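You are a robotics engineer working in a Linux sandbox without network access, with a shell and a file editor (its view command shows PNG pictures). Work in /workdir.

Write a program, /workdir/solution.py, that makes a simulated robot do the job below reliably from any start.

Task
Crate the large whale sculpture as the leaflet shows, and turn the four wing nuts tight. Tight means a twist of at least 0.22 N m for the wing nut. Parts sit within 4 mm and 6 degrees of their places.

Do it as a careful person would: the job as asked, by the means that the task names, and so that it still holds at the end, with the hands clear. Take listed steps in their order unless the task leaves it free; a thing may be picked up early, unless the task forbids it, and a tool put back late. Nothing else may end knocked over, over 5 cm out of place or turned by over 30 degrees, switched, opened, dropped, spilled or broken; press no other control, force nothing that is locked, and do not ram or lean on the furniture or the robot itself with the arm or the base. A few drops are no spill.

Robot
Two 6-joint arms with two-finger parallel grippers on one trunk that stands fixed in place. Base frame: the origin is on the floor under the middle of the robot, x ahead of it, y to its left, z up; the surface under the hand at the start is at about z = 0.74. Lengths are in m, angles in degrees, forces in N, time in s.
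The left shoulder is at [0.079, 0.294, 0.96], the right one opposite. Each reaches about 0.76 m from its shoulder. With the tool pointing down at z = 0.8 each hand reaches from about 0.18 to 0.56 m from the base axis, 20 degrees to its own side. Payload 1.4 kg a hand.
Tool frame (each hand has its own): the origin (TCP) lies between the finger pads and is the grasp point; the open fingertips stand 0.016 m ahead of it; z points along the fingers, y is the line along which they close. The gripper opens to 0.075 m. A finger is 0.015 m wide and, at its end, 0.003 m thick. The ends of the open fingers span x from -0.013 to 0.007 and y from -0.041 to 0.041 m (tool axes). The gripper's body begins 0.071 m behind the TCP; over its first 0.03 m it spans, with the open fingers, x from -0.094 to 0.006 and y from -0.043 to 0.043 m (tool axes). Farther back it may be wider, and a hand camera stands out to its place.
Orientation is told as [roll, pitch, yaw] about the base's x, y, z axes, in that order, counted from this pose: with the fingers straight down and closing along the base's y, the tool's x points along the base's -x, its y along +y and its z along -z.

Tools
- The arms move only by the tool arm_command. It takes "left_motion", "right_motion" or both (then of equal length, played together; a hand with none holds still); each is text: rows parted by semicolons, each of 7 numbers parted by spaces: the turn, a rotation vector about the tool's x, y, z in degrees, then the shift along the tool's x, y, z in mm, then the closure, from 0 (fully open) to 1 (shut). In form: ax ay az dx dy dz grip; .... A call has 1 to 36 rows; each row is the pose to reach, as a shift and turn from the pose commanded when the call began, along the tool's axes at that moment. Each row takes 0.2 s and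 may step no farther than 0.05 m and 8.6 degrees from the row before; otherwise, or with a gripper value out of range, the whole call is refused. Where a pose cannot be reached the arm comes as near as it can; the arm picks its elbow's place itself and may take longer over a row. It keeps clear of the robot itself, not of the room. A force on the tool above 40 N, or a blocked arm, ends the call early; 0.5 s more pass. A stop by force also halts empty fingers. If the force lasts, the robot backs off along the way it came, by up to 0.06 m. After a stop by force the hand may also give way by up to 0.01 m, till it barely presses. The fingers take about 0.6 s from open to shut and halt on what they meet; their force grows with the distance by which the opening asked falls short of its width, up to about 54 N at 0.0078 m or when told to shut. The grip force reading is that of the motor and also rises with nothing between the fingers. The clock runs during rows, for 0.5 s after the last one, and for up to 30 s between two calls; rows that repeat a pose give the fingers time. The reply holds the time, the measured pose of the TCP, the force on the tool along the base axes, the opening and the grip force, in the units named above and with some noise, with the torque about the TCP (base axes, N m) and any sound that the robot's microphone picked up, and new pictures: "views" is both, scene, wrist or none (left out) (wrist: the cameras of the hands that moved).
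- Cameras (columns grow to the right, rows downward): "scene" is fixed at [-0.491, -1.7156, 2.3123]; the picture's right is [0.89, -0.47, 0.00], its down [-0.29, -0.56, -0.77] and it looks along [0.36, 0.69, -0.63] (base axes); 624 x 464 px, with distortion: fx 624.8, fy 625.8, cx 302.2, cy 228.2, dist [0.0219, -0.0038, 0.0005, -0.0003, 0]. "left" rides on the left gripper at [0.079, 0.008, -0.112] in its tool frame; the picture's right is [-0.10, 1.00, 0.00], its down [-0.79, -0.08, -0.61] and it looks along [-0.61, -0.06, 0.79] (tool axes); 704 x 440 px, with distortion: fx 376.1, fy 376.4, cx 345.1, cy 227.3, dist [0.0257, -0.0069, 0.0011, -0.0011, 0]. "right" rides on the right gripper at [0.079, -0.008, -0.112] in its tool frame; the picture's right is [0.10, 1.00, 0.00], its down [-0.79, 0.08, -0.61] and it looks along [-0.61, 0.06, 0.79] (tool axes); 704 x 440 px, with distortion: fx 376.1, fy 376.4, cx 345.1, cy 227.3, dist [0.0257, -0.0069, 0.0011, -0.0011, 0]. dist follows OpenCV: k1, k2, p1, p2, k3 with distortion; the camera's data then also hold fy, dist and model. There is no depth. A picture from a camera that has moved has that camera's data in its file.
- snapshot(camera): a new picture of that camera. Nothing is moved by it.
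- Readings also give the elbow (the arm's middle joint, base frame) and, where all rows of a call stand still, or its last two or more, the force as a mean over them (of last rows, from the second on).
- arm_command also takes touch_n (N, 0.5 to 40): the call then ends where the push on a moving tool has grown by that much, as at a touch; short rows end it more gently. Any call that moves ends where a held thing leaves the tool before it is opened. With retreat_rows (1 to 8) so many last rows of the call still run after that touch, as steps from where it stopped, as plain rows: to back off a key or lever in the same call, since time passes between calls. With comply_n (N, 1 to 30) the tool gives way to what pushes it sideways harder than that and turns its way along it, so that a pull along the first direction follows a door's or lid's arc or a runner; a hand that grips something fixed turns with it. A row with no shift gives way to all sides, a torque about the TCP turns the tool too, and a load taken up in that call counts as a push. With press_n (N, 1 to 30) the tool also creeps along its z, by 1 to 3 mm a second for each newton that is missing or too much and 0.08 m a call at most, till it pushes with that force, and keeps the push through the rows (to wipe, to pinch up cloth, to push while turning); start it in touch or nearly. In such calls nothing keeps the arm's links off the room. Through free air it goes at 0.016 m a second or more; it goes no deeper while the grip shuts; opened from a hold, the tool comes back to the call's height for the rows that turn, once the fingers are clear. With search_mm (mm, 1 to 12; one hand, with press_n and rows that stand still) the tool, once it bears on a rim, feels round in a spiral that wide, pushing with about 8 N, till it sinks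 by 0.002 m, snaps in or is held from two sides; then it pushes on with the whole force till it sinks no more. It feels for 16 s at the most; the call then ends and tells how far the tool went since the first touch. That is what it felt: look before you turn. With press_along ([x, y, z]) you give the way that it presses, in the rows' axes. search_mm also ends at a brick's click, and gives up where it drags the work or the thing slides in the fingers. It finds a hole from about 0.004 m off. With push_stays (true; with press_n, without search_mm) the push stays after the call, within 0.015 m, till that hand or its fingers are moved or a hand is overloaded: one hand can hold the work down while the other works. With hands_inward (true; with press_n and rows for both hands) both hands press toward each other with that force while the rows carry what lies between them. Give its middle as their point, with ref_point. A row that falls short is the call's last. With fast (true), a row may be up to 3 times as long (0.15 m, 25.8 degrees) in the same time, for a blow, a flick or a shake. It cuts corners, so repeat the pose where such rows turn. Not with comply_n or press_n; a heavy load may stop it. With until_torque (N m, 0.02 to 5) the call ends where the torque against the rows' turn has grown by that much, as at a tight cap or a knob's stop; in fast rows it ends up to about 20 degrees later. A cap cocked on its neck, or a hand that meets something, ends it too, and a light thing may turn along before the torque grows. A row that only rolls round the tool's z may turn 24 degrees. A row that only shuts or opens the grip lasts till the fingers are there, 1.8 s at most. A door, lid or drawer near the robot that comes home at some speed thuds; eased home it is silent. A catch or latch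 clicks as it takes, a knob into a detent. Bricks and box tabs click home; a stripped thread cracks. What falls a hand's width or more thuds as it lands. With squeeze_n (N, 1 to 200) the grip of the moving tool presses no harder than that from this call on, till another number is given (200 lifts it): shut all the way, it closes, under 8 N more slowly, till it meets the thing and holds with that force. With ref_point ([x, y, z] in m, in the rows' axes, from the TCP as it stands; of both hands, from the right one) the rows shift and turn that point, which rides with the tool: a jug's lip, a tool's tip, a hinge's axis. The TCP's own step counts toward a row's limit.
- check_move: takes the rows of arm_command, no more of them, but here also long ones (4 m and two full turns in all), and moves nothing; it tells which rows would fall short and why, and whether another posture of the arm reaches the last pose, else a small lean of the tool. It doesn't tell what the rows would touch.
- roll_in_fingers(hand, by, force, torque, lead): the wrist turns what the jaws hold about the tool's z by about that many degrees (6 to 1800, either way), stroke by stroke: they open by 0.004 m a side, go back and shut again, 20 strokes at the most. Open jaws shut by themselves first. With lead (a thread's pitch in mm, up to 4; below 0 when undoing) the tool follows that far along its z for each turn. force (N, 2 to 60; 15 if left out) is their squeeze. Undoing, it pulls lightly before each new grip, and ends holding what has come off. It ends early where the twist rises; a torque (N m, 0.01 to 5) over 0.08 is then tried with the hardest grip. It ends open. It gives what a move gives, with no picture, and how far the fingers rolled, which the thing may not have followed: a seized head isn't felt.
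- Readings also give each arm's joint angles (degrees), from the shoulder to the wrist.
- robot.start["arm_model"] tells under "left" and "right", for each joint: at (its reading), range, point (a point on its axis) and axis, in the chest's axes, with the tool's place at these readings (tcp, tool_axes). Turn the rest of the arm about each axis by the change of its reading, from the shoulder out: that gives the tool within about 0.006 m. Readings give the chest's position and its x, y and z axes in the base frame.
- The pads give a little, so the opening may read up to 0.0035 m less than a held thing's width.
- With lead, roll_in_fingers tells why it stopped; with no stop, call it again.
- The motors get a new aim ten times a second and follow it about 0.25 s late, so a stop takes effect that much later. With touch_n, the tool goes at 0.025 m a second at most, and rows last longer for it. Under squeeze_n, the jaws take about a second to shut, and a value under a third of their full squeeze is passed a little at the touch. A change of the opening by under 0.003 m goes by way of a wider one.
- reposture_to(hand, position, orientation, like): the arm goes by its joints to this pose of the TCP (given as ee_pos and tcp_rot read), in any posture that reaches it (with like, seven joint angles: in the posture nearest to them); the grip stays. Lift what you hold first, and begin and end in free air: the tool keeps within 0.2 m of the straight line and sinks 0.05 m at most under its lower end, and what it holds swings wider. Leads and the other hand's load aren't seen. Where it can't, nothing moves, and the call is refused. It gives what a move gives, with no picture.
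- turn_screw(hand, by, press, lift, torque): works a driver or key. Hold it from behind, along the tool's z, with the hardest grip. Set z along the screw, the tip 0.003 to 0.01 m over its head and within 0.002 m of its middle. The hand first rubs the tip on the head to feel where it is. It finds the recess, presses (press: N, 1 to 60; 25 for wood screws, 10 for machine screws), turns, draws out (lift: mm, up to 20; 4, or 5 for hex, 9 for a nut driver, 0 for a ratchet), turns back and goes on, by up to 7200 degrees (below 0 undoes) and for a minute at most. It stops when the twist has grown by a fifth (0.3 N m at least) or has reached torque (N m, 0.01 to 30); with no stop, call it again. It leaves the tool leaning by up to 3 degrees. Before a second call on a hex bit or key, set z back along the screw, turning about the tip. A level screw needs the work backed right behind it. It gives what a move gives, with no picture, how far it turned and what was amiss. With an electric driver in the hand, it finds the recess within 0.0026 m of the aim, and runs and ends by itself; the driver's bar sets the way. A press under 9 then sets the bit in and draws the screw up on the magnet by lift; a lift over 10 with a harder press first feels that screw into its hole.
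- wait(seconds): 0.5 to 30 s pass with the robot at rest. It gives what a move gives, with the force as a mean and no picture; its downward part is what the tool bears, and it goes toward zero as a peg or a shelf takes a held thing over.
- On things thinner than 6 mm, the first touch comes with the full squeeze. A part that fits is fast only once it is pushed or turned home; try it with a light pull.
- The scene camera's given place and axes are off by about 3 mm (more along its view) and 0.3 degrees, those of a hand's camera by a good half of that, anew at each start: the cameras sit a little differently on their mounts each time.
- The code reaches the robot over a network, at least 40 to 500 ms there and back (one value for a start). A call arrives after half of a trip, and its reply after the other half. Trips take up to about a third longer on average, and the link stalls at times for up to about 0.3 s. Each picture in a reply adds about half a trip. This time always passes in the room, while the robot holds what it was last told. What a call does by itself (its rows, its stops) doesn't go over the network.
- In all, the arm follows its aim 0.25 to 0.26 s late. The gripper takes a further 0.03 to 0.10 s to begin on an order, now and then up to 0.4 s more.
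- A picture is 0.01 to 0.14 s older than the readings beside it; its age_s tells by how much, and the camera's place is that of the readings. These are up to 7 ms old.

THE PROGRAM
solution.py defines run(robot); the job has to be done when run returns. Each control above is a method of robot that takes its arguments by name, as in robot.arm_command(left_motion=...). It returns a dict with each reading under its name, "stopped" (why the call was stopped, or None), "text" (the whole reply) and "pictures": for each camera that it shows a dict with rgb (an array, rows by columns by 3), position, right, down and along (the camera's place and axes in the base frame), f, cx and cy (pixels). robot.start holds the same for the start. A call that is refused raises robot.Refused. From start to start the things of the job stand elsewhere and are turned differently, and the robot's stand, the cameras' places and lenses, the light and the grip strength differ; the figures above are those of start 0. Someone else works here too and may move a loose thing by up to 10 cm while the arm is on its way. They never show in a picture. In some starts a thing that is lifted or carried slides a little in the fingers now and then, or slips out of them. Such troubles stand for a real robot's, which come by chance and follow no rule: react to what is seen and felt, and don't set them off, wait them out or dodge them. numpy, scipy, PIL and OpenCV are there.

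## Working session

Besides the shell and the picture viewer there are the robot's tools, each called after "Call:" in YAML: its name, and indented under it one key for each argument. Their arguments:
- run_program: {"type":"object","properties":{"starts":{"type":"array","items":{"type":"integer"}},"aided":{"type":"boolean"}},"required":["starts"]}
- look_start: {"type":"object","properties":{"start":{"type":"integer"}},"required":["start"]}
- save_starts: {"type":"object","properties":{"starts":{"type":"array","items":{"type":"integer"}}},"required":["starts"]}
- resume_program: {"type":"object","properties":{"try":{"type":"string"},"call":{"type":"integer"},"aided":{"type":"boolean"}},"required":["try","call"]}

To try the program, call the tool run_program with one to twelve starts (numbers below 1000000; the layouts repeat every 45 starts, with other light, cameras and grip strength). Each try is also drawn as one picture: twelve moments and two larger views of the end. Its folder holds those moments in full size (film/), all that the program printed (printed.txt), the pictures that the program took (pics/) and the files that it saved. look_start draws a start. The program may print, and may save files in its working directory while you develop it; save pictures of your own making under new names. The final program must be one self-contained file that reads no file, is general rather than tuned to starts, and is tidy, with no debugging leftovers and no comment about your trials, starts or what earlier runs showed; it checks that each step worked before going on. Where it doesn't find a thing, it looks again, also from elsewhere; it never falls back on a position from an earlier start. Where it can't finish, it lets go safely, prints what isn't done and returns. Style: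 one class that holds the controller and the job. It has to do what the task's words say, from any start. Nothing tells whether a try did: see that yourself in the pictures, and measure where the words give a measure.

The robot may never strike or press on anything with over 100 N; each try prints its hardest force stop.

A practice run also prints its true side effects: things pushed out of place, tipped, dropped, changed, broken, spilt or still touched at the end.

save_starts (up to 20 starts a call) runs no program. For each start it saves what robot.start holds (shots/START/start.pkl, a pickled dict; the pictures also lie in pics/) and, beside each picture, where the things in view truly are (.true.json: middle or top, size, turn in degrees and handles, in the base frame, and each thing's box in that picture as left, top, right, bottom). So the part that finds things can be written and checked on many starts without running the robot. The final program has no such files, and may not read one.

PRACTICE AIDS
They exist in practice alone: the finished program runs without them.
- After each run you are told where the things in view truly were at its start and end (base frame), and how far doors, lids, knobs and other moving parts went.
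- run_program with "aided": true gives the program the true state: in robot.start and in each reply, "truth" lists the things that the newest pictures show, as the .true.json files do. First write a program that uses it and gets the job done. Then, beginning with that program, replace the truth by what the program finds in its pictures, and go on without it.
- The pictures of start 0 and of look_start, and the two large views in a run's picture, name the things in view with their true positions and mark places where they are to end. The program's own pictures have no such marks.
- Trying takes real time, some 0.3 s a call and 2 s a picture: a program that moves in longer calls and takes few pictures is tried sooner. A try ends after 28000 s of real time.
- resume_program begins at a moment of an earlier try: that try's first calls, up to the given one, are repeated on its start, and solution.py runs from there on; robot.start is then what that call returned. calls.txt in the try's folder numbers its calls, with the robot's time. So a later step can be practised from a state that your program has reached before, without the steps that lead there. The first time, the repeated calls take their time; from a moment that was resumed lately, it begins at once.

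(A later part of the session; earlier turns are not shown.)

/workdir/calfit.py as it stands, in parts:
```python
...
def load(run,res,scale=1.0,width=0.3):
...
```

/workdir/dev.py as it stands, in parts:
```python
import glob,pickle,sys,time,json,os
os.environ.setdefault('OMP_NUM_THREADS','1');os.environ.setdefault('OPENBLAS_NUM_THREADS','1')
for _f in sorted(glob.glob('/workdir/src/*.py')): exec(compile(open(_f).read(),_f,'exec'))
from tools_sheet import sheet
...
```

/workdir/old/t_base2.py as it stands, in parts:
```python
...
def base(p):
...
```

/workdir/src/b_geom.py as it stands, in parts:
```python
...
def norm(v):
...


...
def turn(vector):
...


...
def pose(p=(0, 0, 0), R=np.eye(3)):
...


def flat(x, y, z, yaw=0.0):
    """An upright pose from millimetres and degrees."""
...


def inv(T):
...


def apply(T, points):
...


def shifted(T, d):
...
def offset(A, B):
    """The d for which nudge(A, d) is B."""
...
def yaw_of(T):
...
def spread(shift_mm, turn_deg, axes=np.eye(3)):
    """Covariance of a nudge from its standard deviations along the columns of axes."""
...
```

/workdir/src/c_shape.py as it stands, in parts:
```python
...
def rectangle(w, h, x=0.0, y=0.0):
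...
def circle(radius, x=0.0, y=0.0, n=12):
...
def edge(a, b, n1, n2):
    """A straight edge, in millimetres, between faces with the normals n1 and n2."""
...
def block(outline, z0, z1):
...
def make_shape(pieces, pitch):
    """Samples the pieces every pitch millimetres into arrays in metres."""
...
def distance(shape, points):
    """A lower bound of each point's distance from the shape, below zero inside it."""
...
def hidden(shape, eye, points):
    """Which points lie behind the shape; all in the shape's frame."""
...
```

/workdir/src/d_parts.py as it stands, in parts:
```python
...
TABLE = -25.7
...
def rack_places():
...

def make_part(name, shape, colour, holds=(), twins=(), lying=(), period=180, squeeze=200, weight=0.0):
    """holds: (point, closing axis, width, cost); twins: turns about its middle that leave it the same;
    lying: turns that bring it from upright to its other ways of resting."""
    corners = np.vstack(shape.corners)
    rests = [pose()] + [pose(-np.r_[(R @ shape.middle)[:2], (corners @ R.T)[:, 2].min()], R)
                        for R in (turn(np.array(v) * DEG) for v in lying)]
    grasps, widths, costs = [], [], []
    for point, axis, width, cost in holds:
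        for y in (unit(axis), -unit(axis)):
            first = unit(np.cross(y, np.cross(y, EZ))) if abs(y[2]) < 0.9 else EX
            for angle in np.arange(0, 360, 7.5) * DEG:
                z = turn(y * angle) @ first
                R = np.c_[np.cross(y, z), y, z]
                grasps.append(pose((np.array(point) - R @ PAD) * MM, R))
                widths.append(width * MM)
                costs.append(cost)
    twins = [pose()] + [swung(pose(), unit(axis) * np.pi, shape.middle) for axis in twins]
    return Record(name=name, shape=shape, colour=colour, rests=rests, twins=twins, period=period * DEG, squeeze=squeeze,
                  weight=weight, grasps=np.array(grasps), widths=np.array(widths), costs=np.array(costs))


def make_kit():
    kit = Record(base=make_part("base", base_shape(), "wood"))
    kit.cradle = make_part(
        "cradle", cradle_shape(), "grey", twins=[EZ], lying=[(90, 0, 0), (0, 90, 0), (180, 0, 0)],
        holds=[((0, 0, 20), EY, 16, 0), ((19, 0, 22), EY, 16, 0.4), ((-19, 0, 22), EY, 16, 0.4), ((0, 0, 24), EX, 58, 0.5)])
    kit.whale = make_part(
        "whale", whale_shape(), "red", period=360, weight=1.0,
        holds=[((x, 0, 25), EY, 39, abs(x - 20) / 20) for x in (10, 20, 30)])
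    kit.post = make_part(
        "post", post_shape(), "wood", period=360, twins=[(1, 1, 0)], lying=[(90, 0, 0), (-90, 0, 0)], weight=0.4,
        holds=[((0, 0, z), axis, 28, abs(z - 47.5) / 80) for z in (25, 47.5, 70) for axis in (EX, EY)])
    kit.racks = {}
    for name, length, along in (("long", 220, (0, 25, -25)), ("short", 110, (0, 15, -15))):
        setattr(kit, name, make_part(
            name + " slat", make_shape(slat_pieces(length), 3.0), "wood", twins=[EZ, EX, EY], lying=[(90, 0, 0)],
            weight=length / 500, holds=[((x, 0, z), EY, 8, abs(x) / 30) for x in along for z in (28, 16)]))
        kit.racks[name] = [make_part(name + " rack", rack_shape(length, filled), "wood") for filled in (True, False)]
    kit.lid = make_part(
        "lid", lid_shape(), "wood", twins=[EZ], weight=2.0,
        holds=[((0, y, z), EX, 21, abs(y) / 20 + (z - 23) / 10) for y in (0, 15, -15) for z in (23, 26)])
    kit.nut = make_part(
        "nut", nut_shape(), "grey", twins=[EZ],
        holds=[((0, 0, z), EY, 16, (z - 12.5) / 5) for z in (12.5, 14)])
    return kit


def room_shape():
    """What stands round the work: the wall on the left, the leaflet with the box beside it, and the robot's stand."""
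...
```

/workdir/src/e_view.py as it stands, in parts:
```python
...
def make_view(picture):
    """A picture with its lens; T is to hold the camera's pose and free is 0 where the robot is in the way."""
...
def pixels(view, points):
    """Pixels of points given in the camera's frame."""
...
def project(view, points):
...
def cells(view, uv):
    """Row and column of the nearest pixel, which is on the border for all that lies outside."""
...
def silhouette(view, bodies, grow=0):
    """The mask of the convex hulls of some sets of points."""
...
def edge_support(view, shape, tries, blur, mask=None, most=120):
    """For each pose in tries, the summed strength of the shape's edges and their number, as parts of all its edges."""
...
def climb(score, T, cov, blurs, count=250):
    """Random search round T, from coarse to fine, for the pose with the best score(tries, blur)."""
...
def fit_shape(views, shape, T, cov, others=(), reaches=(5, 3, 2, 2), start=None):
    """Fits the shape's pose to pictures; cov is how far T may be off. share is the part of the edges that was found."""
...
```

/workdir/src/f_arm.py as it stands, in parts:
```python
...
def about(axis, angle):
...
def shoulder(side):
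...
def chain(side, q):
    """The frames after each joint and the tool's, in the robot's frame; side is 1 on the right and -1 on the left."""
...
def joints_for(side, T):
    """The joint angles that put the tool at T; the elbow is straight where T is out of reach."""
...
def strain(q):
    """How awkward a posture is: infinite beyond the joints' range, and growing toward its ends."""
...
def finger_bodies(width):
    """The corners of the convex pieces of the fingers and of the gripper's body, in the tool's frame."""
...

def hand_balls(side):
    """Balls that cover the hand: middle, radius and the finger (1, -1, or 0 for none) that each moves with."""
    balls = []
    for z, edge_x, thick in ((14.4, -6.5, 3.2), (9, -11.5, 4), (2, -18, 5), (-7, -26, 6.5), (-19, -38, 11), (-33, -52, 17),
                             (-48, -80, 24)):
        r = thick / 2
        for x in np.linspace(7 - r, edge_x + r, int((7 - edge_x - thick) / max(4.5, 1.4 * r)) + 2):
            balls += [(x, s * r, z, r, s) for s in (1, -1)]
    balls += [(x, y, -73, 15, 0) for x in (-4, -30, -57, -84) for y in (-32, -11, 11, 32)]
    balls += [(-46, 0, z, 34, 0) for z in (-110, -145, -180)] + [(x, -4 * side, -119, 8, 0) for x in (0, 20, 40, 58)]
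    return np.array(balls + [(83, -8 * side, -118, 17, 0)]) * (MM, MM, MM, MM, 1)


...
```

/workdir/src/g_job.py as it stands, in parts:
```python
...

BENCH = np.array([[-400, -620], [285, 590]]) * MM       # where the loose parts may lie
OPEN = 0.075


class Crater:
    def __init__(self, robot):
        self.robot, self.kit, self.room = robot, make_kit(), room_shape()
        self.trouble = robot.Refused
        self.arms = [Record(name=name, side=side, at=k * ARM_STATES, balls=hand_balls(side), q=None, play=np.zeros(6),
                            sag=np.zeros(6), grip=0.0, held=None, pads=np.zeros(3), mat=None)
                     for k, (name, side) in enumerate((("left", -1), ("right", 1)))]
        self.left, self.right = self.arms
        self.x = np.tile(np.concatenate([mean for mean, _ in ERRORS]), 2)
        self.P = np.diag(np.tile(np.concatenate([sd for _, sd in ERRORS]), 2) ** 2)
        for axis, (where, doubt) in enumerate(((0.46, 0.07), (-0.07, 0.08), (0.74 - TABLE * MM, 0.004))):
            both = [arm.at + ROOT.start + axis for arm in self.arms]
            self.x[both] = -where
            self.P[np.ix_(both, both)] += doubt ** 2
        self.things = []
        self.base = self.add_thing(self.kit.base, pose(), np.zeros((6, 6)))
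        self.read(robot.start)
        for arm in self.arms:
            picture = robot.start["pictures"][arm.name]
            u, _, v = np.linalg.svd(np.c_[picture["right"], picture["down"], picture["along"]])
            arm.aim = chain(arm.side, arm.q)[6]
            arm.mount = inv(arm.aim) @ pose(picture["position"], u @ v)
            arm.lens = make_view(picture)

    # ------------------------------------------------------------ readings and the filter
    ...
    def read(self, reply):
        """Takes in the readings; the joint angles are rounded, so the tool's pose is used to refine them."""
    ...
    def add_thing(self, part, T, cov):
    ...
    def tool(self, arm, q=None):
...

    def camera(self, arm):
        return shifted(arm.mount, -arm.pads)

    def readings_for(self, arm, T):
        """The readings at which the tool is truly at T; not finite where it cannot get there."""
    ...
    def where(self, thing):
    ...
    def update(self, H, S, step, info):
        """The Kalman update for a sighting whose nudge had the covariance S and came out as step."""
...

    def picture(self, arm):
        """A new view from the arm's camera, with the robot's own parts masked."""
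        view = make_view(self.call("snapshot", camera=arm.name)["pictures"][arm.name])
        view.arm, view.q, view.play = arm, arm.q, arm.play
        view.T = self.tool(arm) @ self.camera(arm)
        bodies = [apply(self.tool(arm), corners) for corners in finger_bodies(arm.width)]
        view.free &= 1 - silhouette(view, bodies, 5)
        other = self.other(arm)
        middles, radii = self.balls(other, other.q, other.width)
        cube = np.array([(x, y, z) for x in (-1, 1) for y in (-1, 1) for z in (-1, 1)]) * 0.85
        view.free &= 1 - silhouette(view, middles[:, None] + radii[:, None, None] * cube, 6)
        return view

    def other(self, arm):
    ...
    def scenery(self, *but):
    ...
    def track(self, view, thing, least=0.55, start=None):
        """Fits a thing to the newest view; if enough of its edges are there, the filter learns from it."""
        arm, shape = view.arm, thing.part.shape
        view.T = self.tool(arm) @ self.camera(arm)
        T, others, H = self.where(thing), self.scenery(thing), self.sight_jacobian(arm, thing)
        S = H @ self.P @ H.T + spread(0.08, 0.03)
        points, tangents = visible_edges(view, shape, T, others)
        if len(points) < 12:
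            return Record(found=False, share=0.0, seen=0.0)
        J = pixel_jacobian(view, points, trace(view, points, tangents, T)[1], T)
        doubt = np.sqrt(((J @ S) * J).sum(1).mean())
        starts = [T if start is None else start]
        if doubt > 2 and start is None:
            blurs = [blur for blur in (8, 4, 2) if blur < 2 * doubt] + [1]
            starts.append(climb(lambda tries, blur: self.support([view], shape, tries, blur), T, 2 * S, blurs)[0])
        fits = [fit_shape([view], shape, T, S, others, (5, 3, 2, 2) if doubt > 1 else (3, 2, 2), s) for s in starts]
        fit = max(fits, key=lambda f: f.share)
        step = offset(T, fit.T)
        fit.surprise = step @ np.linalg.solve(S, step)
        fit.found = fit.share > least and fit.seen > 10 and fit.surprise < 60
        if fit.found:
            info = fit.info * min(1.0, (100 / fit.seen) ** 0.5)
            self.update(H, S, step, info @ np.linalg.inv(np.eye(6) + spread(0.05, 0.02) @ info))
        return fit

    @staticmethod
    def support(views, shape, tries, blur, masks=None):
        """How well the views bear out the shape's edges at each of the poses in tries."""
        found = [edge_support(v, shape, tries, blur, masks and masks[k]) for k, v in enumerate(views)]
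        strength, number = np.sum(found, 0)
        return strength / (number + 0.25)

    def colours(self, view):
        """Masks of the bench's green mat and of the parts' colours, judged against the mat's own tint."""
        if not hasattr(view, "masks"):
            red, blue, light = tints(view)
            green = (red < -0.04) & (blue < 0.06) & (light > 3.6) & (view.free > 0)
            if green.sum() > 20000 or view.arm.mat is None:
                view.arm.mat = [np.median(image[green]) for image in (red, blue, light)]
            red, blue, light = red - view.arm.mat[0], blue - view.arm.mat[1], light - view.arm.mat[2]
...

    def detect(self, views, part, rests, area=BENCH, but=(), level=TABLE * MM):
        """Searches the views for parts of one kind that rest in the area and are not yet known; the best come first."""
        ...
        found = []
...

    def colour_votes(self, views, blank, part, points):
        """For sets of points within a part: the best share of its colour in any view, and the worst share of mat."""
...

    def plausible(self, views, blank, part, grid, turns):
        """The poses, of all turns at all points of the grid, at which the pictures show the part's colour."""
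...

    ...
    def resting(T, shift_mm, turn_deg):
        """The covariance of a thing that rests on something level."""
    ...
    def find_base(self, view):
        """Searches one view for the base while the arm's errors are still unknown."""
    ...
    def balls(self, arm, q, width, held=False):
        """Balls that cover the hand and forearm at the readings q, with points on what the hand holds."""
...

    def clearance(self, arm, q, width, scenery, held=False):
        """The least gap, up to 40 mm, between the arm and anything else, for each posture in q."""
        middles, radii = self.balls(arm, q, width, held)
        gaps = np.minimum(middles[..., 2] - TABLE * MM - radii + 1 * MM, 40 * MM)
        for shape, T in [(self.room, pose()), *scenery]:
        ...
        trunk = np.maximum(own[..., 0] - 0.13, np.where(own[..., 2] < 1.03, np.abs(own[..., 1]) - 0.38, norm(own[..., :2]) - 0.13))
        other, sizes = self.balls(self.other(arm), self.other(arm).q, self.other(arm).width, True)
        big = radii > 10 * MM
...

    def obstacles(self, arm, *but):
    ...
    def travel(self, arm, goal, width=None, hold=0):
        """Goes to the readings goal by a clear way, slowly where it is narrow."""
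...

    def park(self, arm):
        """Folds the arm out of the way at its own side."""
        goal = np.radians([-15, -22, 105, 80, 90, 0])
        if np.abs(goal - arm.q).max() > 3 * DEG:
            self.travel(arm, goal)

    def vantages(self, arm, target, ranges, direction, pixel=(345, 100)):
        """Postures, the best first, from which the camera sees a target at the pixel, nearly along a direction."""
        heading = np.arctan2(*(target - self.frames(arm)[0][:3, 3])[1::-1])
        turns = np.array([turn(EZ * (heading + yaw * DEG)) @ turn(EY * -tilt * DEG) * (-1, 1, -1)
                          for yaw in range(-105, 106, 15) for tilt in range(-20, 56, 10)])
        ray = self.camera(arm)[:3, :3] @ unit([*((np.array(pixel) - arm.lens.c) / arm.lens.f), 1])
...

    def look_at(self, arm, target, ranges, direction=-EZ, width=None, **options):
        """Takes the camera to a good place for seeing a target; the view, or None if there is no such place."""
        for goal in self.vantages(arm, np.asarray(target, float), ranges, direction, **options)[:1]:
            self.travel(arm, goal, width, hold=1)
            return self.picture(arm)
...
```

View /workdir/tmp/a.png

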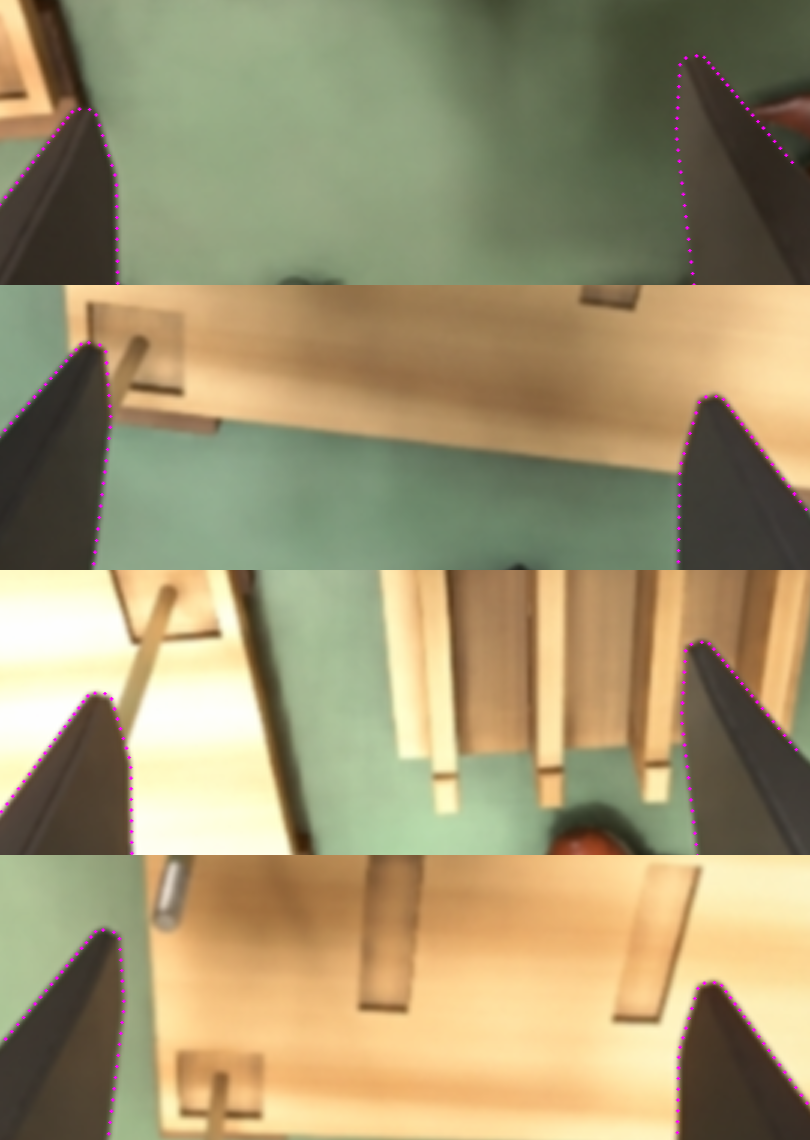

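```bash
cd /workdir && python - <<'E'
import re
p='src/f_arm.py'; s=open(p).read()
s=s.replace('''def hand_balls(side):''','''def fingertip_shape():
    """The outline of the open fingers' ends as the hand's camera sees it."""
    pieces = block(rectangle(100, 90, -45), -86, -80)
    for s in (1, -1):
        line = np.array([(7, 44.6, -10), (6.5, 40.3, 16.5), (6.5, 37.5, 16), (-4.5, 37.5, 16), (-27, 37.5, -10)]) * (1, s, 1)
        pieces += [piece for a, b in zip(line, line[1:]) for piece in edge(a, b, EX, -EZ)]
    return make_shape(pieces, 1.5)


def tool_turn(heading, tilt, yaw=0.0):
    """The tool's axes when it leans by tilt toward the heading and is rolled by yaw; all in degrees."""
    return turn(EZ * heading * DEG) @ turn(EY * -tilt * DEG) @ turn(EZ * yaw * DEG) * (-1, 1, -1)


def lookouts(side):
    """Postures well above the bench from which to search it."""
    poses = [pose(shoulder(side) + (radius, 0, height), tool_turn(0, tilt, yaw)) for radius in (0.26, 0.34, 0.42, 0.5)
             for height in (0.0, 0.07, 0.14) for tilt in (-12, 4, 20, 35) for yaw in (-70, -35, 0, 35, 70)]
    postures = joints_for(side, np.array(poses))
    postures = postures[strain(postures) < 0.3]
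    return np.concatenate([postures + np.eye(6)[0] * heading * DEG for heading in range(-60, 70, 14)])


def hand_balls(side):''')
open(p,'w').write(s)

p='src/g_job.py'; s=open(p).read()
s=s.replace("sag=np.zeros(6), grip=0.0, held=None, pads=np.zeros(3), mat=None)","sag=np.zeros(6), grip=0.0, held=None, mat=None, lookouts=lookouts(side))")
s=s.replace('''            picture = robot.start["pictures"][arm.name]
            u, _, v = np.linalg.svd(np.c_[picture["right"], picture["down"], picture["along"]])
            arm.aim = chain(arm.side, arm.q)[6]
            arm.mount = inv(arm.aim) @ pose(picture["position"], u @ v)
            arm.lens = make_view(picture)
''','''            arm.aim = chain(arm.side, arm.q)[6]
            self.find_mount(arm, robot.start["pictures"][arm.name])
''')
s=s.replace('''    def camera(self, arm):
        return shifted(arm.mount, -arm.pads)

''','')
s=s.replace("self.camera(arm)","arm.mount")
s=s.replace('''    def picture(self, arm):''','''    def find_mount(self, arm, picture):
        """Finds where the camera sits on the hand from the open fingers in its picture."""
        u, _, v = np.linalg.svd(np.c_[picture["right"], picture["down"], picture["along"]])
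        view, shape, doubt = make_view(picture), fingertip_shape(), spread(2.2, 0.01)
        view.T = inv(arm.aim) @ pose(picture["position"], u @ v)
        start = climb(lambda tries, blur: self.support([view], shape, tries, blur), pose(), doubt, (6, 4, 2, 1))[0]
        fit = fit_shape([view], shape, pose(), doubt, (), (4, 3, 2), start)
        arm.mount = view.T = inv(fit.T) @ view.T if fit.share > 0.7 else view.T
        arm.lens = Record(f=view.f, c=view.c, dist=view.dist, free=view.free & 1 - silhouette(view, finger_bodies(0), 12))

    def picture(self, arm):''')
a=s.index("    def detect(self"); b=s.index("    def colour_votes(")
s=s[:a]+'''    def detect(self, views, part, rests, area, count=1, but=(), level=TABLE * MM):
        """Searches the views for parts of one kind that rest in the area and are not yet known; the best come first."""
        shape, others = part.shape, self.scenery(*but)
        pitch = float(np.clip(norm(shape.half) / 12, 3.5 * MM, 7 * MM))
        bodies = [apply(P, corners) for s, P in others for corners in s.corners if level < 0 or s is not self.kit.base.shape]
        blank = [view.free & 1 - silhouette(view, bodies, 1) for view in views]
        tries = []
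        for rest in rests:
            reach = norm(apply(rest, np.vstack(shape.corners))[:, :2]).max()
            period = part.period if rest is part.rests[0] else 2 * np.pi
            yaws = np.arange(0, period, np.clip(1.5 * pitch / reach, 3 * DEG, 15 * DEG))
            tries.append(self.plausible(views, blank, part, grid(area, pitch, level), about(2, yaws) @ rest))
        tries = np.concatenate(tries)
        scores = np.zeros((len(views), len(tries)))
        for k, (view, mask) in enumerate(zip(views, blank)):
            own = self.colour_votes([view], [mask], part, apply(tries, shape.core[:10]))[0] > 0.45
            if own.any():
                strength, number = edge_support(view, shape, tries[own], 3, mask, 60)
                scores[k, own] = (strength - 0.3 * number) / (number + 0.3)
        total, found = np.maximum(scores, 0).sum(0), []
        for _ in range(3 * count + 4 if len(tries) else 0):
            best = total.argmax()
            if total[best] < 0.08:
                break
            T, k = tries[best], scores[:, best].argmax()
            found.append(self.rate(views, part, self.refine(views[k], part, T, pitch, others, blank[k]), others))
            near = norm(apply(tries, shape.middle) - apply(T, shape.middle)) < 0.7 * norm(shape.half[:2])
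            total[near] *= 0 if found[-1].share > 0.8 else norm(offset(T, tries[near]) / (2 * pitch, 2 * pitch, 2 * pitch, 0.5, 0.5, 0.5)) > 1
        kept = []
        for fit in sorted((f for f in found if f.share > 0.68 and f.merit > 5), key=lambda f: -f.merit):
            if all(distance(shape, apply(inv(other.T) @ fit.T, shape.core)).min() > 3 * MM for other in kept):
                kept.append(fit)
        return kept[:count]

'''+s[b:]
a=s.index("    def plausible(self"); b=s.index("    @staticmethod\n    def resting(")
s=s[:a]+'''    def plausible(self, views, blank, part, places, turns):
        """The poses, of all turns at all places, at which the pictures show the part's colour."""
        core = apply(turns, part.shape.core)
        central = core[0, np.argmin(norm(core[0, :, :2]))] * EZ
        ring = central + np.c_[circle(0.25 * part.shape.half[:2].min(), n=5), np.zeros(5)]
        coloured, mat = self.colour_votes(views, blank, part, places[:, None] + ring)
        places = places[(coloured > 0.1) & (mat < 0.7)]
        tries = []
        for T, points in zip(turns, core):
            left = places
            for count, least, most in ((5, 0.3, 0.5), (16, 0.5, 0.26)):
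                coloured, mat = self.colour_votes(views, blank, part, left[:, None] + points[:count])
                left = left[(coloured > least) & (mat < most)]
            tries.append(shifted(T, left))
        return np.concatenate(tries)

    def refine(self, view, part, T, pitch, others, mask):
        """Fits a rough find to a view."""
        shape = part.shape
        swing = min(pitch / norm(shape.half[:2]) / DEG, 12)
        cov = spread(np.array([pitch / MM, pitch / MM, 1.0]), np.array([0.3, 0.3, swing]), T[:3, :3].T)
        start = climb(lambda tries, blur: self.support([view], shape, tries, blur, [mask]), T, cov, (2, 1), 120)[0]
        return fit_shape([view], shape, T, 2 * cov, others, (3, 2, 2), start).T

    def rate(self, views, part, T, others):
        """Weighs what all views say for the pose T and for those that look nearly like it, and gives the best."""
        results = []
        for guise in part.guises:
            fits = [fit_shape([view], part.shape, T @ guise, spread(1.5, 0.7), others, (3, 2)) for view in views]
            seen, share = np.array([(f.seen, f.share) for f in fits]).T
            merits = seen * (share - 0.6)
            results.append(Record(T=fits[merits.argmax()].T, merit=merits.sum(), share=seen @ share / (seen.sum() + 1)))
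        results.sort(key=lambda result: -result.merit)
        results[0].lead = results[0].merit - (results[1].merit if len(results) > 1 else 0)
        return results[0]

'''+s[b:]
s=s.replace('''BENCH = np.array([[-400, -620], [285, 590]]) * MM       # where the loose parts may lie
''','''BENCH = np.array([[-330, -600], [268, 580]]) * MM       # where the loose parts may lie
''')
s=s.replace('''        turns = np.array([turn(EZ * (heading + yaw * DEG)) @ turn(EY * -tilt * DEG) * (-1, 1, -1)
                          for yaw in range(-105, 106, 15) for tilt in range(-20, 56, 10)])''','''        turns = np.array([tool_turn(heading / DEG + yaw, tilt) for yaw in range(-105, 106, 15) for tilt in range(-20, 56, 10)])''')
s=s.replace('''        for goal in self.vantages(arm, np.asarray(target, float), ranges, direction, **options)[:1]:''','''        self.park(self.other(arm))
        for goal in self.vantages(arm, np.asarray(target, float), ranges, direction, **options)[:1]:''')
s=s.replace("goal = np.radians([-15, -22, 105, 80, 90, 0])","goal = np.radians([-8, -22, 105, 80, 90, 0])")
s+='''
    # ------------------------------------------------------------ finding things

    def scan(self, points, wishes):
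        """Takes the view that shows the most of the points that are wished for, and lessens the wish for these."""
        options = []
        for arm in self.arms:
            cameras = self.tool(arm, arm.lookouts) @ arm.mount
            some = np.flatnonzero(wishes > 0.02 * wishes.max())[::1 + len(points) // 500]
            gains = self.sight(arm, cameras, points[some]) @ wishes[some]
            way = norm(arm.lookouts - arm.q) + 2.0 * (not self.parked(self.other(arm)))
            options += [(gains[k] / (1 + 0.15 * way[k]), arm, arm.lookouts[k]) for k in np.argsort(-gains)[:60]]
        for _, arm, goal in sorted(options, key=lambda option: -option[0]):
            if self.clearance(arm, goal, 0.0, self.obstacles(arm), True, False) > 30 * MM:
                self.park(self.other(arm))
                self.travel(arm, goal, None if arm.held else 0.0, hold=1)
                view = self.picture(arm)
                self.track(view, self.base)
                view.T = self.tool(arm) @ arm.mount
                shown = np.minimum(2 * self.sight(arm, view.T, points), 1)
                for shape, T in self.scenery():
                    shown[hidden(shape, apply(inv(T), view.T[:3, 3]), apply(inv(T), points))] *= 0.2
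                wishes *= 1 - 0.8 * shown
                return view
        raise RuntimeError("no arm can get to a place to look from")

    @staticmethod
    def sight(arm, cameras, points):
        """How well each camera pose shows each point past the shut fingers, from 0 to 1."""
        local = apply(inv(cameras), points)
        steep = (cameras[..., None, 2, 3] - points[:, 2]) / norm(local)
        inside = arm.lens.free[cells(arm.lens, pixels(arm.lens, local))] * (local[..., 2] > 0.05)
        return inside * np.clip(0.36 / norm(local), 0, 1) ** 2 * steep ** 2

    def first_sight(self, arm):
        """Looks for the base, to learn the arm's errors."""
        for x, y, reach in ((0, 0, 0.45), (-0.06, -0.09, 0.45), (0.06, 0.09, 0.45), (0.08, -0.08, 0.35), (-0.08, 0.08, 0.35)):
            view = self.look_at(arm, (x, y, 0), (reach, reach + 0.05, reach - 0.05), width=0.0)
            if view and self.find_base(view):
                view.T = self.tool(arm) @ arm.mount
                return view
        raise RuntimeError("the " + arm.name + " hand's camera does not find the base")

    def survey(self):
        """Looks over the bench till all parts are found."""
        kit, points = self.kit, grid(BENCH, 15 * MM, TABLE * MM)
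        wishes = 1.0 * (distance(kit.base.shape, points + EZ * 2 * MM) > 0)
        views = [self.first_sight(arm) for arm in (self.left, self.right)]
        wanted = [(kit.racks["long"][0], 1), (kit.racks["short"][0], 1), (kit.lid, 1), (kit.whale, 1), (kit.post, 4),
                  (kit.cradle, 2), (kit.nut, 4)]
        for looks in (8, 3, 3, 3, 3):
            views += [self.scan(points, wishes) for _ in range(looks)]
            mat = np.any([self.colours(view)["mat"][cells(view, project(view, points))] for view in views], 0)
            self.bench = np.percentile(points[mat, :2], (0.7, 99.3), 0)
            for part, count in wanted:
                for rests in (part.rests[:1], part.rests[1:]):
                    missing = count - len(self.of_kind(part))
                    for fit in self.detect(views, part, rests, self.bench, missing) if missing and rests else ():
                        self.add_thing(part, fit.T, self.resting(fit.T, 3, 2))
            missing = [part.name for part, count in wanted if len(self.of_kind(part)) < count]
            if not missing:
                break
            wishes *= np.where(mat, 0.2, 1) * (np.abs(np.clip(points[:, :2], *self.bench) - points[:, :2]).max(1) == 0)
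        else:
            raise RuntimeError("not found: " + ", ".join(missing))
        for name, (filled, empty) in kit.racks.items():
            rack = self.of_kind(filled)[0]
            rack.part = empty
            for place in rack_places():
                self.add_thing(getattr(kit, name), rack.T @ place, self.resting(rack.T, 3, 1))
        return views

    def of_kind(self, part):
        return [thing for thing in self.things if thing.part is part]
'''
s=s.replace('''    def park(self, arm):
        """Folds the arm out of the way at its own side."""
        goal = np.radians([-8, -22, 105, 80, 90, 0])
        if np.abs(goal - arm.q).max() > 3 * DEG:
            self.travel(arm, goal)
''','''    @staticmethod
    def parked(arm):
        return np.abs(PARKED - arm.q).max() < 4 * DEG

    def park(self, arm):
        """Folds the arm out of the way at its own side."""
        if not self.parked(arm):
            self.travel(arm, PARKED)
''')
s=s.replace("OPEN = 0.075\n","OPEN = 0.075\nPARKED = np.radians([-8, -22, 105, 80, 90, 0])\n")
s=s.replace("def clearance(self, arm, q, width, scenery, held=False):","def clearance(self, arm, q, width, scenery, held=False, shy=True):")
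s=s.replace('''        other, sizes = self.balls(self.other(arm), self.other(arm).q, self.other(arm).width, True)''','''        other, sizes = self.balls(self.other(arm), self.other(arm).q if shy else PARKED, self.other(arm).width, True)''')
s=s.replace('''for each posture in q."""
        middles''','''for each posture in q.
        Unless shy, the other arm is taken to be parked."""
        middles''')
open(p,'w').write(s)

p='src/b_geom.py'; s=open(p).read()
s+='''

def grid(area, pitch, level):
    """Points on a level that fill the area between two corners."""
    return np.stack(np.meshgrid(*[np.arange(a, b, pitch) for a, b in np.transpose(area)], [level]), -1).reshape(-1, 3)
'''
open(p,'w').write(s)

p='src/d_parts.py'; s=open(p).read()
s=s.replace("def make_part(name, shape, colour, holds=(), twins=(), lying=(), period=180, squeeze=200, weight=0.0):","def make_part(name, shape, colour, holds=(), twins=(), lying=(), period=180, guises=(0,), squeeze=200, weight=0.0):")
s=s.replace('''    lying: turns that bring it from upright to its other ways of resting."""''','''    lying: turns that bring it from upright to its other ways of resting; guises: yaws at which it looks much the same."""''')
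s=s.replace("weight=weight, grasps=","weight=weight, guises=[flat(0, 0, 0, yaw) for yaw in guises],\n                  grasps=")
s=s.replace('''"wood", period=360, twins=[(1, 1, 0)], lying=[(90, 0, 0), (-90, 0, 0)], weight=0.4,''','''"wood", period=90, guises=(0, 90, 180, 270), twins=[(1, 1, 0)], lying=[(90, 0, 0)], weight=0.4,''')
open(p,'w').write(s)
E
cat > t_d.py <<'E'
from dev import *
from tools_lay import things
J,V=pickle.load(open('tmp/J7.pkl','rb'))
J.kit=make_kit(); J.base.part=J.kit.base
views=[V[k] for k in (4,6,14,41,44,53,57,64,76,85,94)]
kit=J.kit
points=grid(BENCH,0.015,TABLE*MM)
mat = np.any([J.colours(view)["mat"][cells(view, project(view, points))] for view in views], 0)
bench = np.percentile(points[mat, :2], (0.7, 99.3), 0); print(bench)
for part,n in ((kit.racks['long'][0],1),(kit.racks['short'][0],1),(kit.lid,1),(kit.whale,1),(kit.post,4),(kit.cradle,2),(kit.nut,4)):
    t=time.time(); F=J.detect(views,part,part.rests[:1],bench,n+1)
    print(part.name,round(time.time()-t,1))
    for f in F: print('   ',(f.T[:3,3]/MM).round(1),round(yaw_of(f.T)/DEG,1),f.T[2,2].round(2),'share %.2f merit %.0f lead %.0f'%(f.share,f.merit,f.lead))
    for f in F[:n]: J.add_thing(part,f.T,J.resting(f.T,3,3))
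for s in (1,-1): 
    F=chain(s,PARKED); print(F[6][:3,3],F[2][:3,3],F[6][:3,2],len(lookouts(s)))
E
python t_d.py
```

```text
[[-0.21  -0.6  ]
 [ 0.255  0.57 ]]
long rack 5.3
    [-77.2 245.9 -26.6] 177.7 1.0 share 0.96 merit 946 lead 946
short rack 2.4
    [-106.8  451.7  -27.6] -174.6 1.0 share 0.89 merit 212 lead 212
lid 3.0
    [  68.8 -417.9  -25.1] 103.8 1.0 share 0.90 merit 456 lead 456
whale 1.0
post 4.2
    [ 125.1 -224.   -26. ] -8.8 1.0 share 0.89 merit 273 lead 96
    [  43.8 -197.2  -25.6] -32.7 1.0 share 0.90 merit 245 lead 125
    [ 149.4 -161.1  -25.6] -90.5 1.0 share 0.81 merit 189 lead 70
cradle 1.3
    [164.5 -21.1 -25.7] 98.3 1.0 share 0.93 merit 100 lead 100
    [127.8 167.8 -26. ] 105.1 1.0 share 0.82 merit 100 lead 100
nut 1.5
    [-150.8  106.1  -25.6] 54.2 1.0 share 0.86 merit 55 lead 55
    [-141.9   18.8  -25.8] 46.0 1.0 share 0.76 merit 34 lead 34
    [ -95.4 -191.7  -25.6] 116.7 1.0 share 0.85 merit 27 lead 27
    [-158.6 -182.5  -25.5] 13.5 1.0 share 0.77 merit 11 lead 11
[ 0.2433 -0.3258  1.0515] [-0.0181 -0.289   1.2048] [ 0.2895 -0.0407 -0.9563] 1130
[0.2433 0.3258 1.0515] [-0.0181  0.289   1.2048] [ 0.2895  0.0407 -0.9563] 1130
```

```bash
cd /workdir && cat > harness.py <<'E'
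import glob,pickle,sys,time,json,os,io,traceback
os.environ.setdefault('OMP_NUM_THREADS','1');os.environ.setdefault('OPENBLAS_NUM_THREADS','1')
for _f in sorted(glob.glob('/workdir/src/*.py')): exec(compile(open(_f).read(),_f,'exec'))
cv2.setNumThreads(1)
np.set_printoptions(precision=2,suppress=True,linewidth=200)
U6=np.repeat([MM,DEG],3)
def parts_of(kit):
    d={p.name:p for p in vars(kit).values() if isinstance(p,Record)}
    for n,(a,b) in kit.racks.items(): d[n+' rack']=a; d[n+' rack empty']=b
    return d
def dumps(obj,kit):
    ids={id(p):n for n,p in parts_of(kit).items()}
    f=io.BytesIO(); P=pickle.Pickler(f); P.persistent_id=lambda o:ids.get(id(o)) if isinstance(o,Record) else None; P.dump(obj); return f.getvalue()
def loads(b,kit):
    P=pickle.Unpickler(io.BytesIO(b)); d=parts_of(kit); P.persistent_load=lambda n:d[n]; return P.load()
def fmt(T): return '(%.1f %.1f %.1f|%s)'%(*(T[:3,3]/MM),' '.join('%.1f'%a for a in Rotation.from_matrix(T[:3,:3]).as_euler('xyz',degrees=True)))
SKIP=('robot','kit','room','trouble','log','shots','last_view','out','t0')
class Dev(Crater):
    def __init__(self,robot,resume=None):
        self.log=[];self.shots=[];self.last_view=None;self.n=0;self.clock=0;self.out=open('trace.txt','a');self.t0=time.time()
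        if resume is None: Crater.__init__(self,robot); return
        self.robot,self.kit,self.room,self.trouble=robot,make_kit(),room_shape(),robot.Refused
        vars(self).update(loads(open(resume,'rb').read(),self.kit))
        for arm in self.arms: arm.lookouts=lookouts(arm.side); arm.balls=hand_balls(arm.side)
        print('resumed',resume,self.clock,robot.start['clock'])
    def say(self,*a,show=False):
        s='[%d %.0f] '%(self.n,self.clock)+' '.join(str(x) for x in a); self.out.write(s+'\n'); self.out.flush()
        if show: print(s)
    def flush_view(self):
        v=self.last_view
        if v is not None:
            self.shots.append(dict(n=v.n,arm=v.arm.name,T=self.tool(v.arm)@v.arm.mount,mount=v.arm.mount,q=v.q,width=v.arm.width,prior=v.prior,T0=v.T0,tag=getattr(v,'tag',''),
                things=[(t.part,self.where(t)) for t in self.things],free=np.packbits(v.free)[::1].tobytes() if False else cv2.imencode('.png',v.free)[1]))
            self.last_view=None
    def call(self,control,**a):
        self.flush_view()
        r=Crater.call(self,control,**a); self.n+=1; self.clock=r['clock']
        self.log.append((self.n,control,a,{k:v for k,v in r.items() if k!='pictures'},[self.tool(x) for x in self.arms],[x.aim for x in self.arms]))
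        if r.get('stopped'): self.say('STOPPED',control,r['stopped'])
        if 'sound' in r['text'].lower(): self.say('SOUND',[l for l in r['text'].split('\n') if 'sound' in l.lower()])
        return r
    def picture(self,arm):
        v=Crater.picture(self,arm); v.n=self.n; v.prior=[self.where(t) for t in self.things]; v.T0=v.T; self.last_view=v; return v
    def track(self,view,thing,*a,**k):
        T0=inv(self.tool(view.arm))@self.where(thing); f=Crater.track(self,view,thing,*a,**k)
        if f.seen: self.say('  track',view.arm.name,thing.part.name,'ok' if f.found else 'NO','share %.2f seen %.0f sur %.0f'%(f.share,f.seen,getattr(f,'surprise',0)),offset(T0,inv(self.tool(view.arm))@self.where(thing))/U6)
        return f
    def detect(self,views,part,*a,**k):
        t=time.process_time(); F=Crater.detect(self,views,part,*a,**k)
        self.say('detect',part.name,'%.1fs'%(time.process_time()-t),*['\n      %s share %.2f merit %.0f lead %.0f'%(fmt(f.T),f.share,f.merit,f.lead) for f in F]); return F
    def checkpoint(self,name):
        self.flush_view()
        open('ck_%s_%d.pkl'%(name,self.n),'wb').write(dumps({k:v for k,v in vars(self).items() if k not in SKIP},self.kit)); self.save()
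    def save(self):
        self.flush_view()
        open('log.pkl','wb').write(dumps((self.log,self.shots),self.kit))
def guarded(J,f):
    try: f()
    except Exception as e:
        J.say(traceback.format_exc()); print(traceback.format_exc()[-700:])
    J.checkpoint('end'); J.say('end cpu %.0f wall %.0f'%(time.process_time(),time.time()-J.t0),show=True)
E
cat > solution.py <<'E'
import sys
sys.path.insert(0,'/workdir')
from harness import *
def run(robot):
    J=Dev(robot)
    def job():
        try: J.survey()
        except RuntimeError as e: J.say('survey',e,show=True)
        J.checkpoint('survey')
        J.say('bench',J.bench/MM,'base at',-J.x[J.right.at:][ROOT][:3]/MM,show=True)
        def shot(arm,target,r,d,tag,**k):
            try: v=J.look_at(arm,target,r,d,width=0.0,**k)
            except RuntimeError as e: J.say(e); return
            if v:
                v.tag=tag; J.track(v,J.base)
                for t in J.things[1:]:
                    if norm(t.T[:3,3]-target)<0.3 and t.part.name not in('large whale','whale','nut') and 'slat' not in t.part.name: J.track(v,t)
        for y,z in((-0.12,0.05),(0.0,0.1)):
            shot(J.right,np.array([0.33,y,z]),(0.22,0.27,0.32),(1,0.2,-0.7),'leaf')
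        for w in J.of_kind(J.kit.whale):
            for d in((0,0,-1),(1,0,-.6),(0,1,-.6),(0,-1,-.6),(1,1,-.5),(1,-1,-.5)):
                shot(J.left,w.T[:3,3]+EZ*0.02,(0.22,0.26,0.3),d,'whale',pixel=(345,85))
        for w in sorted(J.of_kind(J.kit.nut),key=lambda t:t.T[1,3])[:1]:
            for d in((0,0,-1),(1,0,-.6),(0,1,-.6),(0,-1,-.6)):
                shot(J.right,w.T[:3,3]+EZ*0.01,(0.17,0.2,0.24),d,'nut',pixel=(345,110))
    guarded(J,job)
E
sed -i 's/f.share > 0.68 and f.merit > 5/f.share > 0.6 and f.merit > 3/' src/g_job.py; sed -i 's/merits = seen \* (share - 0.6)/merits = seen * (share - 0.5)/' src/g_job.py
```

```text
(no output)
```

Call:
run_program:
  starts: [7,0,3]

```text
start 7: the program ran to its end; ended at 5 s after 3 calls; force stops 0; side effects: none; picture: runs/009_start7/film.png
truly, at the start (base frame, m): foam cradle middle [0.586, 0.155, 0.758], turned 105.0 degrees; foam cradle middle [0.623, -0.034, 0.758], turned -82.0 degrees; large whale sculpture middle [0.628, 0.326, 0.761], turned -22.0 degrees; corner post middle [0.503, -0.21, 0.787], turned -33.0 degrees; corner post middle [0.306, -0.102, 0.787], turned -180.0 degrees; corner post middle [0.609, -0.173, 0.787], turned -91.0 degrees; corner post middle [0.584, -0.236, 0.787], turned -9.0 degrees; long slat middle [0.382, 0.284, 0.768], turned -2.0 degrees; long slat middle [0.381, 0.25, 0.768], turned -2.0 degrees; long slat middle [0.38, 0.216, 0.768], turned -2.0 degrees; long slat middle [0.379, 0.182, 0.768], turned -2.0 degrees; short slat middle [0.345, 0.487, 0.768], turned 6.0 degrees; short slat middle [0.349, 0.454, 0.768], turned 6.0 degrees; short slat middle [0.352, 0.42, 0.768], turned 6.0 degrees; short slat middle [0.356, 0.386, 0.768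], turned 6.0 degrees; crate lid middle [0.527, -0.43, 0.756], turned 104.0 degrees
truly, at the end (base frame, m): foam cradle middle [0.586, 0.155, 0.758], turned 105.0 degrees; foam cradle middle [0.623, -0.034, 0.758], turned -82.0 degrees; large whale sculpture middle [0.628, 0.326, 0.761], turned -22.0 degrees; corner post middle [0.503, -0.21, 0.787], turned -33.0 degrees; corner post middle [0.306, -0.102, 0.787], turned -180.0 degrees; corner post middle [0.609, -0.173, 0.787], turned -91.0 degrees; corner post middle [0.584, -0.236, 0.787], turned -9.0 degrees; long slat middle [0.382, 0.284, 0.768], turned -2.0 degrees; long slat middle [0.381, 0.25, 0.768], turned -2.0 degrees; long slat middle [0.38, 0.216, 0.768], turned -2.0 degrees; long slat middle [0.379, 0.182, 0.768], turned -2.0 degrees; short slat middle [0.345, 0.487, 0.768], turned 6.0 degrees; short slat middle [0.349, 0.454, 0.768], turned 6.0 degrees; short slat middle [0.352, 0.42, 0.768], turned 6.0 degrees; short slat middle [0.356, 0.386, 0.768], turned 6.0 degrees; crate lid middle [0.527, -0.43, 0.756], turned 104.0 degrees
n; v.prior=[self.where(t) for t in self.things]; v.T0=v.T; self.last_view=v; return v
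  File "/workdir/src/g_job.py", line 149, in picture
    view = make_view(self.call("snapshot", camera=arm.name)["pictures"][arm.name])
                     ~~~~~~~~~^^^^^^^^^^^^^^^^^^^^^^^^^^^^^
  File "/workdir/harness.py", line 37, in call
    r=Crater.call(self,control,**a); self.n+=1; self.clock=r['clock']
  File "/workdir/src/g_job.py", line 35, in call
    self.read(reply)
    ~~~~~~~~~^^^^^^^
  File "/workdir/src/g_job.py", line 41, in read
    q = np.radians(np.delete(reply[arm.name + "_joint angles"], 2))
                             ~~~~~^^^^^^^^^^^^^^^^^^^^^^^^^^^^
KeyError: 'left_joint angles'

[2 4] end cpu 1 wall 5

start 0: the program ran to its end; ended at 5 s after 3 calls; force stops 0; side effects: none; picture: runs/009_start0/film.png
truly, at the start (base frame, m): foam cradle middle [0.523, 0.049, 0.758], turned -131.0 degrees; foam cradle middle [0.533, -0.057, 0.758], turned 141.0 degrees; large whale sculpture middle [0.522, 0.321, 0.761], turned 130.0 degrees; corner post middle [0.22, -0.189, 0.761], turned 0.0 degrees; corner post middle [0.259, -0.316, 0.787], turned -165.0 degrees; corner post middle [0.234, -0.094, 0.787], turned -15.0 degrees; corner post middle [0.497, -0.261, 0.787], turned 44.0 degrees; long slat middle [0.29, 0.24, 0.768], turned -3.0 degrees; long slat middle [0.288, 0.206, 0.768], turned -3.0 degrees; long slat middle [0.286, 0.173, 0.768], turned -3.0 degrees; long slat middle [0.285, 0.139, 0.768], turned -3.0 degrees; short slat middle [0.278, 0.417, 0.768], turned 22.0 degrees; short slat middle [0.291, 0.386, 0.768], turned 22.0 degrees; short slat middle [0.304, 0.354, 0.768], turned 22.0 degrees; short slat middle [0.316, 0.323, 0.768], turned 22.0 degrees; crate lid middle [0.367, -0.54, 0.756],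 turned 0.0 degrees
truly, at the end (base frame, m): foam cradle middle [0.523, 0.049, 0.758], turned -131.0 degrees; foam cradle middle [0.533, -0.057, 0.758], turned 141.0 degrees; large whale sculpture middle [0.522, 0.321, 0.761], turned 130.0 degrees; corner post middle [0.22, -0.189, 0.761], turned 0.0 degrees; corner post middle [0.259, -0.316, 0.787], turned -165.0 degrees; corner post middle [0.234, -0.094, 0.787], turned -15.0 degrees; corner post middle [0.497, -0.261, 0.787], turned 44.0 degrees; long slat middle [0.29, 0.24, 0.768], turned -3.0 degrees; long slat middle [0.288, 0.206, 0.768], turned -3.0 degrees; long slat middle [0.286, 0.173, 0.768], turned -3.0 degrees; long slat middle [0.285, 0.139, 0.768], turned -3.0 degrees; short slat middle [0.316, 0.323, 0.768], turned 22.0 degrees; crate lid middle [0.367, -0.54, 0.756], turned 0.0 degrees; wing nut middle [0.543, 0.138, 0.749], turned 112.0 degrees; wing nut middle [0.236, -0.148, 0.749], turned 113.0 degrees; wing nut middle [0.498, -0.347, 0.749], turned 74.0 degrees
n; v.prior=[self.where(t) for t in self.things]; v.T0=v.T; self.last_view=v; return v
  File "/workdir/src/g_job.py", line 149, in picture
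    view = make_view(self.call("snapshot", camera=arm.name)["pictures"][arm.name])
                     ~~~~~~~~~^^^^^^^^^^^^^^^^^^^^^^^^^^^^^
  File "/workdir/harness.py", line 37, in call
    r=Crater.call(self,control,**a); self.n+=1; self.clock=r['clock']
  File "/workdir/src/g_job.py", line 35, in call
    self.read(reply)
    ~~~~~~~~~^^^^^^^
  File "/workdir/src/g_job.py", line 41, in read
    q = np.radians(np.delete(reply[arm.name + "_joint angles"], 2))
                             ~~~~~^^^^^^^^^^^^^^^^^^^^^^^^^^^^
KeyError: 'left_joint angles'

[2 5] end cpu 1 wall 6

start 3: the program ran to its end; ended at 4 s after 3 calls; force stops 0; side effects: none; picture: runs/009_start3/film.png
truly, at the start (base frame, m): foam cradle middle [0.573, -0.148, 0.758], turned 25.0 degrees; foam cradle middle [0.555, -0.075, 0.758], turned 59.0 degrees; large whale sculpture middle [0.569, 0.064, 0.761], turned -169.0 degrees; corner post middle [0.287, -0.275, 0.787], turned 153.0 degrees; corner post middle [0.424, -0.353, 0.787], turned -130.0 degrees; corner post middle [0.517, -0.35, 0.787], turned 71.0 degrees; corner post middle [0.241, -0.424, 0.787], turned -150.0 degrees; long slat middle [0.344, 0.138, 0.768], turned 0.0 degrees; long slat middle [0.344, 0.104, 0.768], turned 0.0 degrees; long slat middle [0.344, 0.07, 0.768], turned 0.0 degrees; long slat middle [0.344, 0.036, 0.768], turned 0.0 degrees; short slat middle [0.375, 0.319, 0.768], turned -18.0 degrees; short slat middle [0.365, 0.287, 0.768], turned -18.0 degrees; short slat middle [0.354, 0.255, 0.768], turned -18.0 degrees; short slat middle [0.343, 0.223, 0.768], turned -18.0 degrees; crate lid middle [0.485, -0.54, 0.756], turned 2.0 degrees
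truly, at the end (base frame, m): foam cradle middle [0.573, -0.148, 0.758], turned 25.0 degrees; foam cradle middle [0.555, -0.075, 0.758], turned 59.0 degrees; large whale sculpture middle [0.569, 0.064, 0.761], turned -169.0 degrees; corner post middle [0.287, -0.275, 0.787], turned 153.0 degrees; corner post middle [0.424, -0.353, 0.787], turned -130.0 degrees; corner post middle [0.517, -0.35, 0.787], turned 71.0 degrees; corner post middle [0.241, -0.424, 0.787], turned -150.0 degrees; long slat middle [0.344, 0.138, 0.768], turned 0.0 degrees; long slat middle [0.344, 0.104, 0.768], turned 0.0 degrees; long slat middle [0.344, 0.07, 0.768], turned 0.0 degrees; long slat middle [0.344, 0.036, 0.768], turned 0.0 degrees; short slat middle [0.375, 0.319, 0.768], turned -18.0 degrees; short slat middle [0.365, 0.287, 0.768], turned -18.0 degrees; short slat middle [0.354, 0.255, 0.768], turned -18.0 degrees; short slat middle [0.343, 0.223, 0.768], turned -18.0 degrees; crate lid middle [0.485, -0.54, 0.756], turned 2.0 degrees
n; v.prior=[self.where(t) for t in self.things]; v.T0=v.T; self.last_view=v; return v
  File "/workdir/src/g_job.py", line 149, in picture
    view = make_view(self.call("snapshot", camera=arm.name)["pictures"][arm.name])
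                     ~~~~~~~~~^^^^^^^^^^^^^^^^^^^^^^^^^^^^^
  File "/workdir/harness.py", line 37, in call
    r=Crater.call(self,control,**a); self.n+=1; self.clock=r['clock']
  File "/workdir/src/g_job.py", line 35, in call
    self.read(reply)
    ~~~~~~~~~^^^^^^^
  File "/workdir/src/g_job.py", line 41, in read
    q = np.radians(np.delete(reply[arm.name + "_joint angles"], 2))
                             ~~~~~^^^^^^^^^^^^^^^^^^^^^^^^^^^^
KeyError: 'left_joint angles'

[2 4] end cpu 1 wall 4
```

```bash
cd /workdir && python - <<'E'
p='src/g_job.py'; s=open(p).read()
s=s.replace('''        view = make_view(self.call("snapshot", camera=arm.name)["pictures"][arm.name])
''','''        reply = self.call("arm_command", views="wrist", **{arm.name + "_motion": f"0 0 0 0 0 0 {arm.grip:.3f}"})
        view = make_view(reply["pictures"][arm.name])
''')
s=s.replace("None if arm.held else 0.0, hold=1)","None if arm.held else 0.0)").replace("self.travel(arm, goal, width, hold=1)","self.travel(arm, goal, width)")
open(p,'w').write(s)
E
cat runs/009_start7/calls.txt | cut -c1-200
```

```text
1 1.8 s arm_command
2 4.3 s arm_command
3 4.5 s snapshot
```

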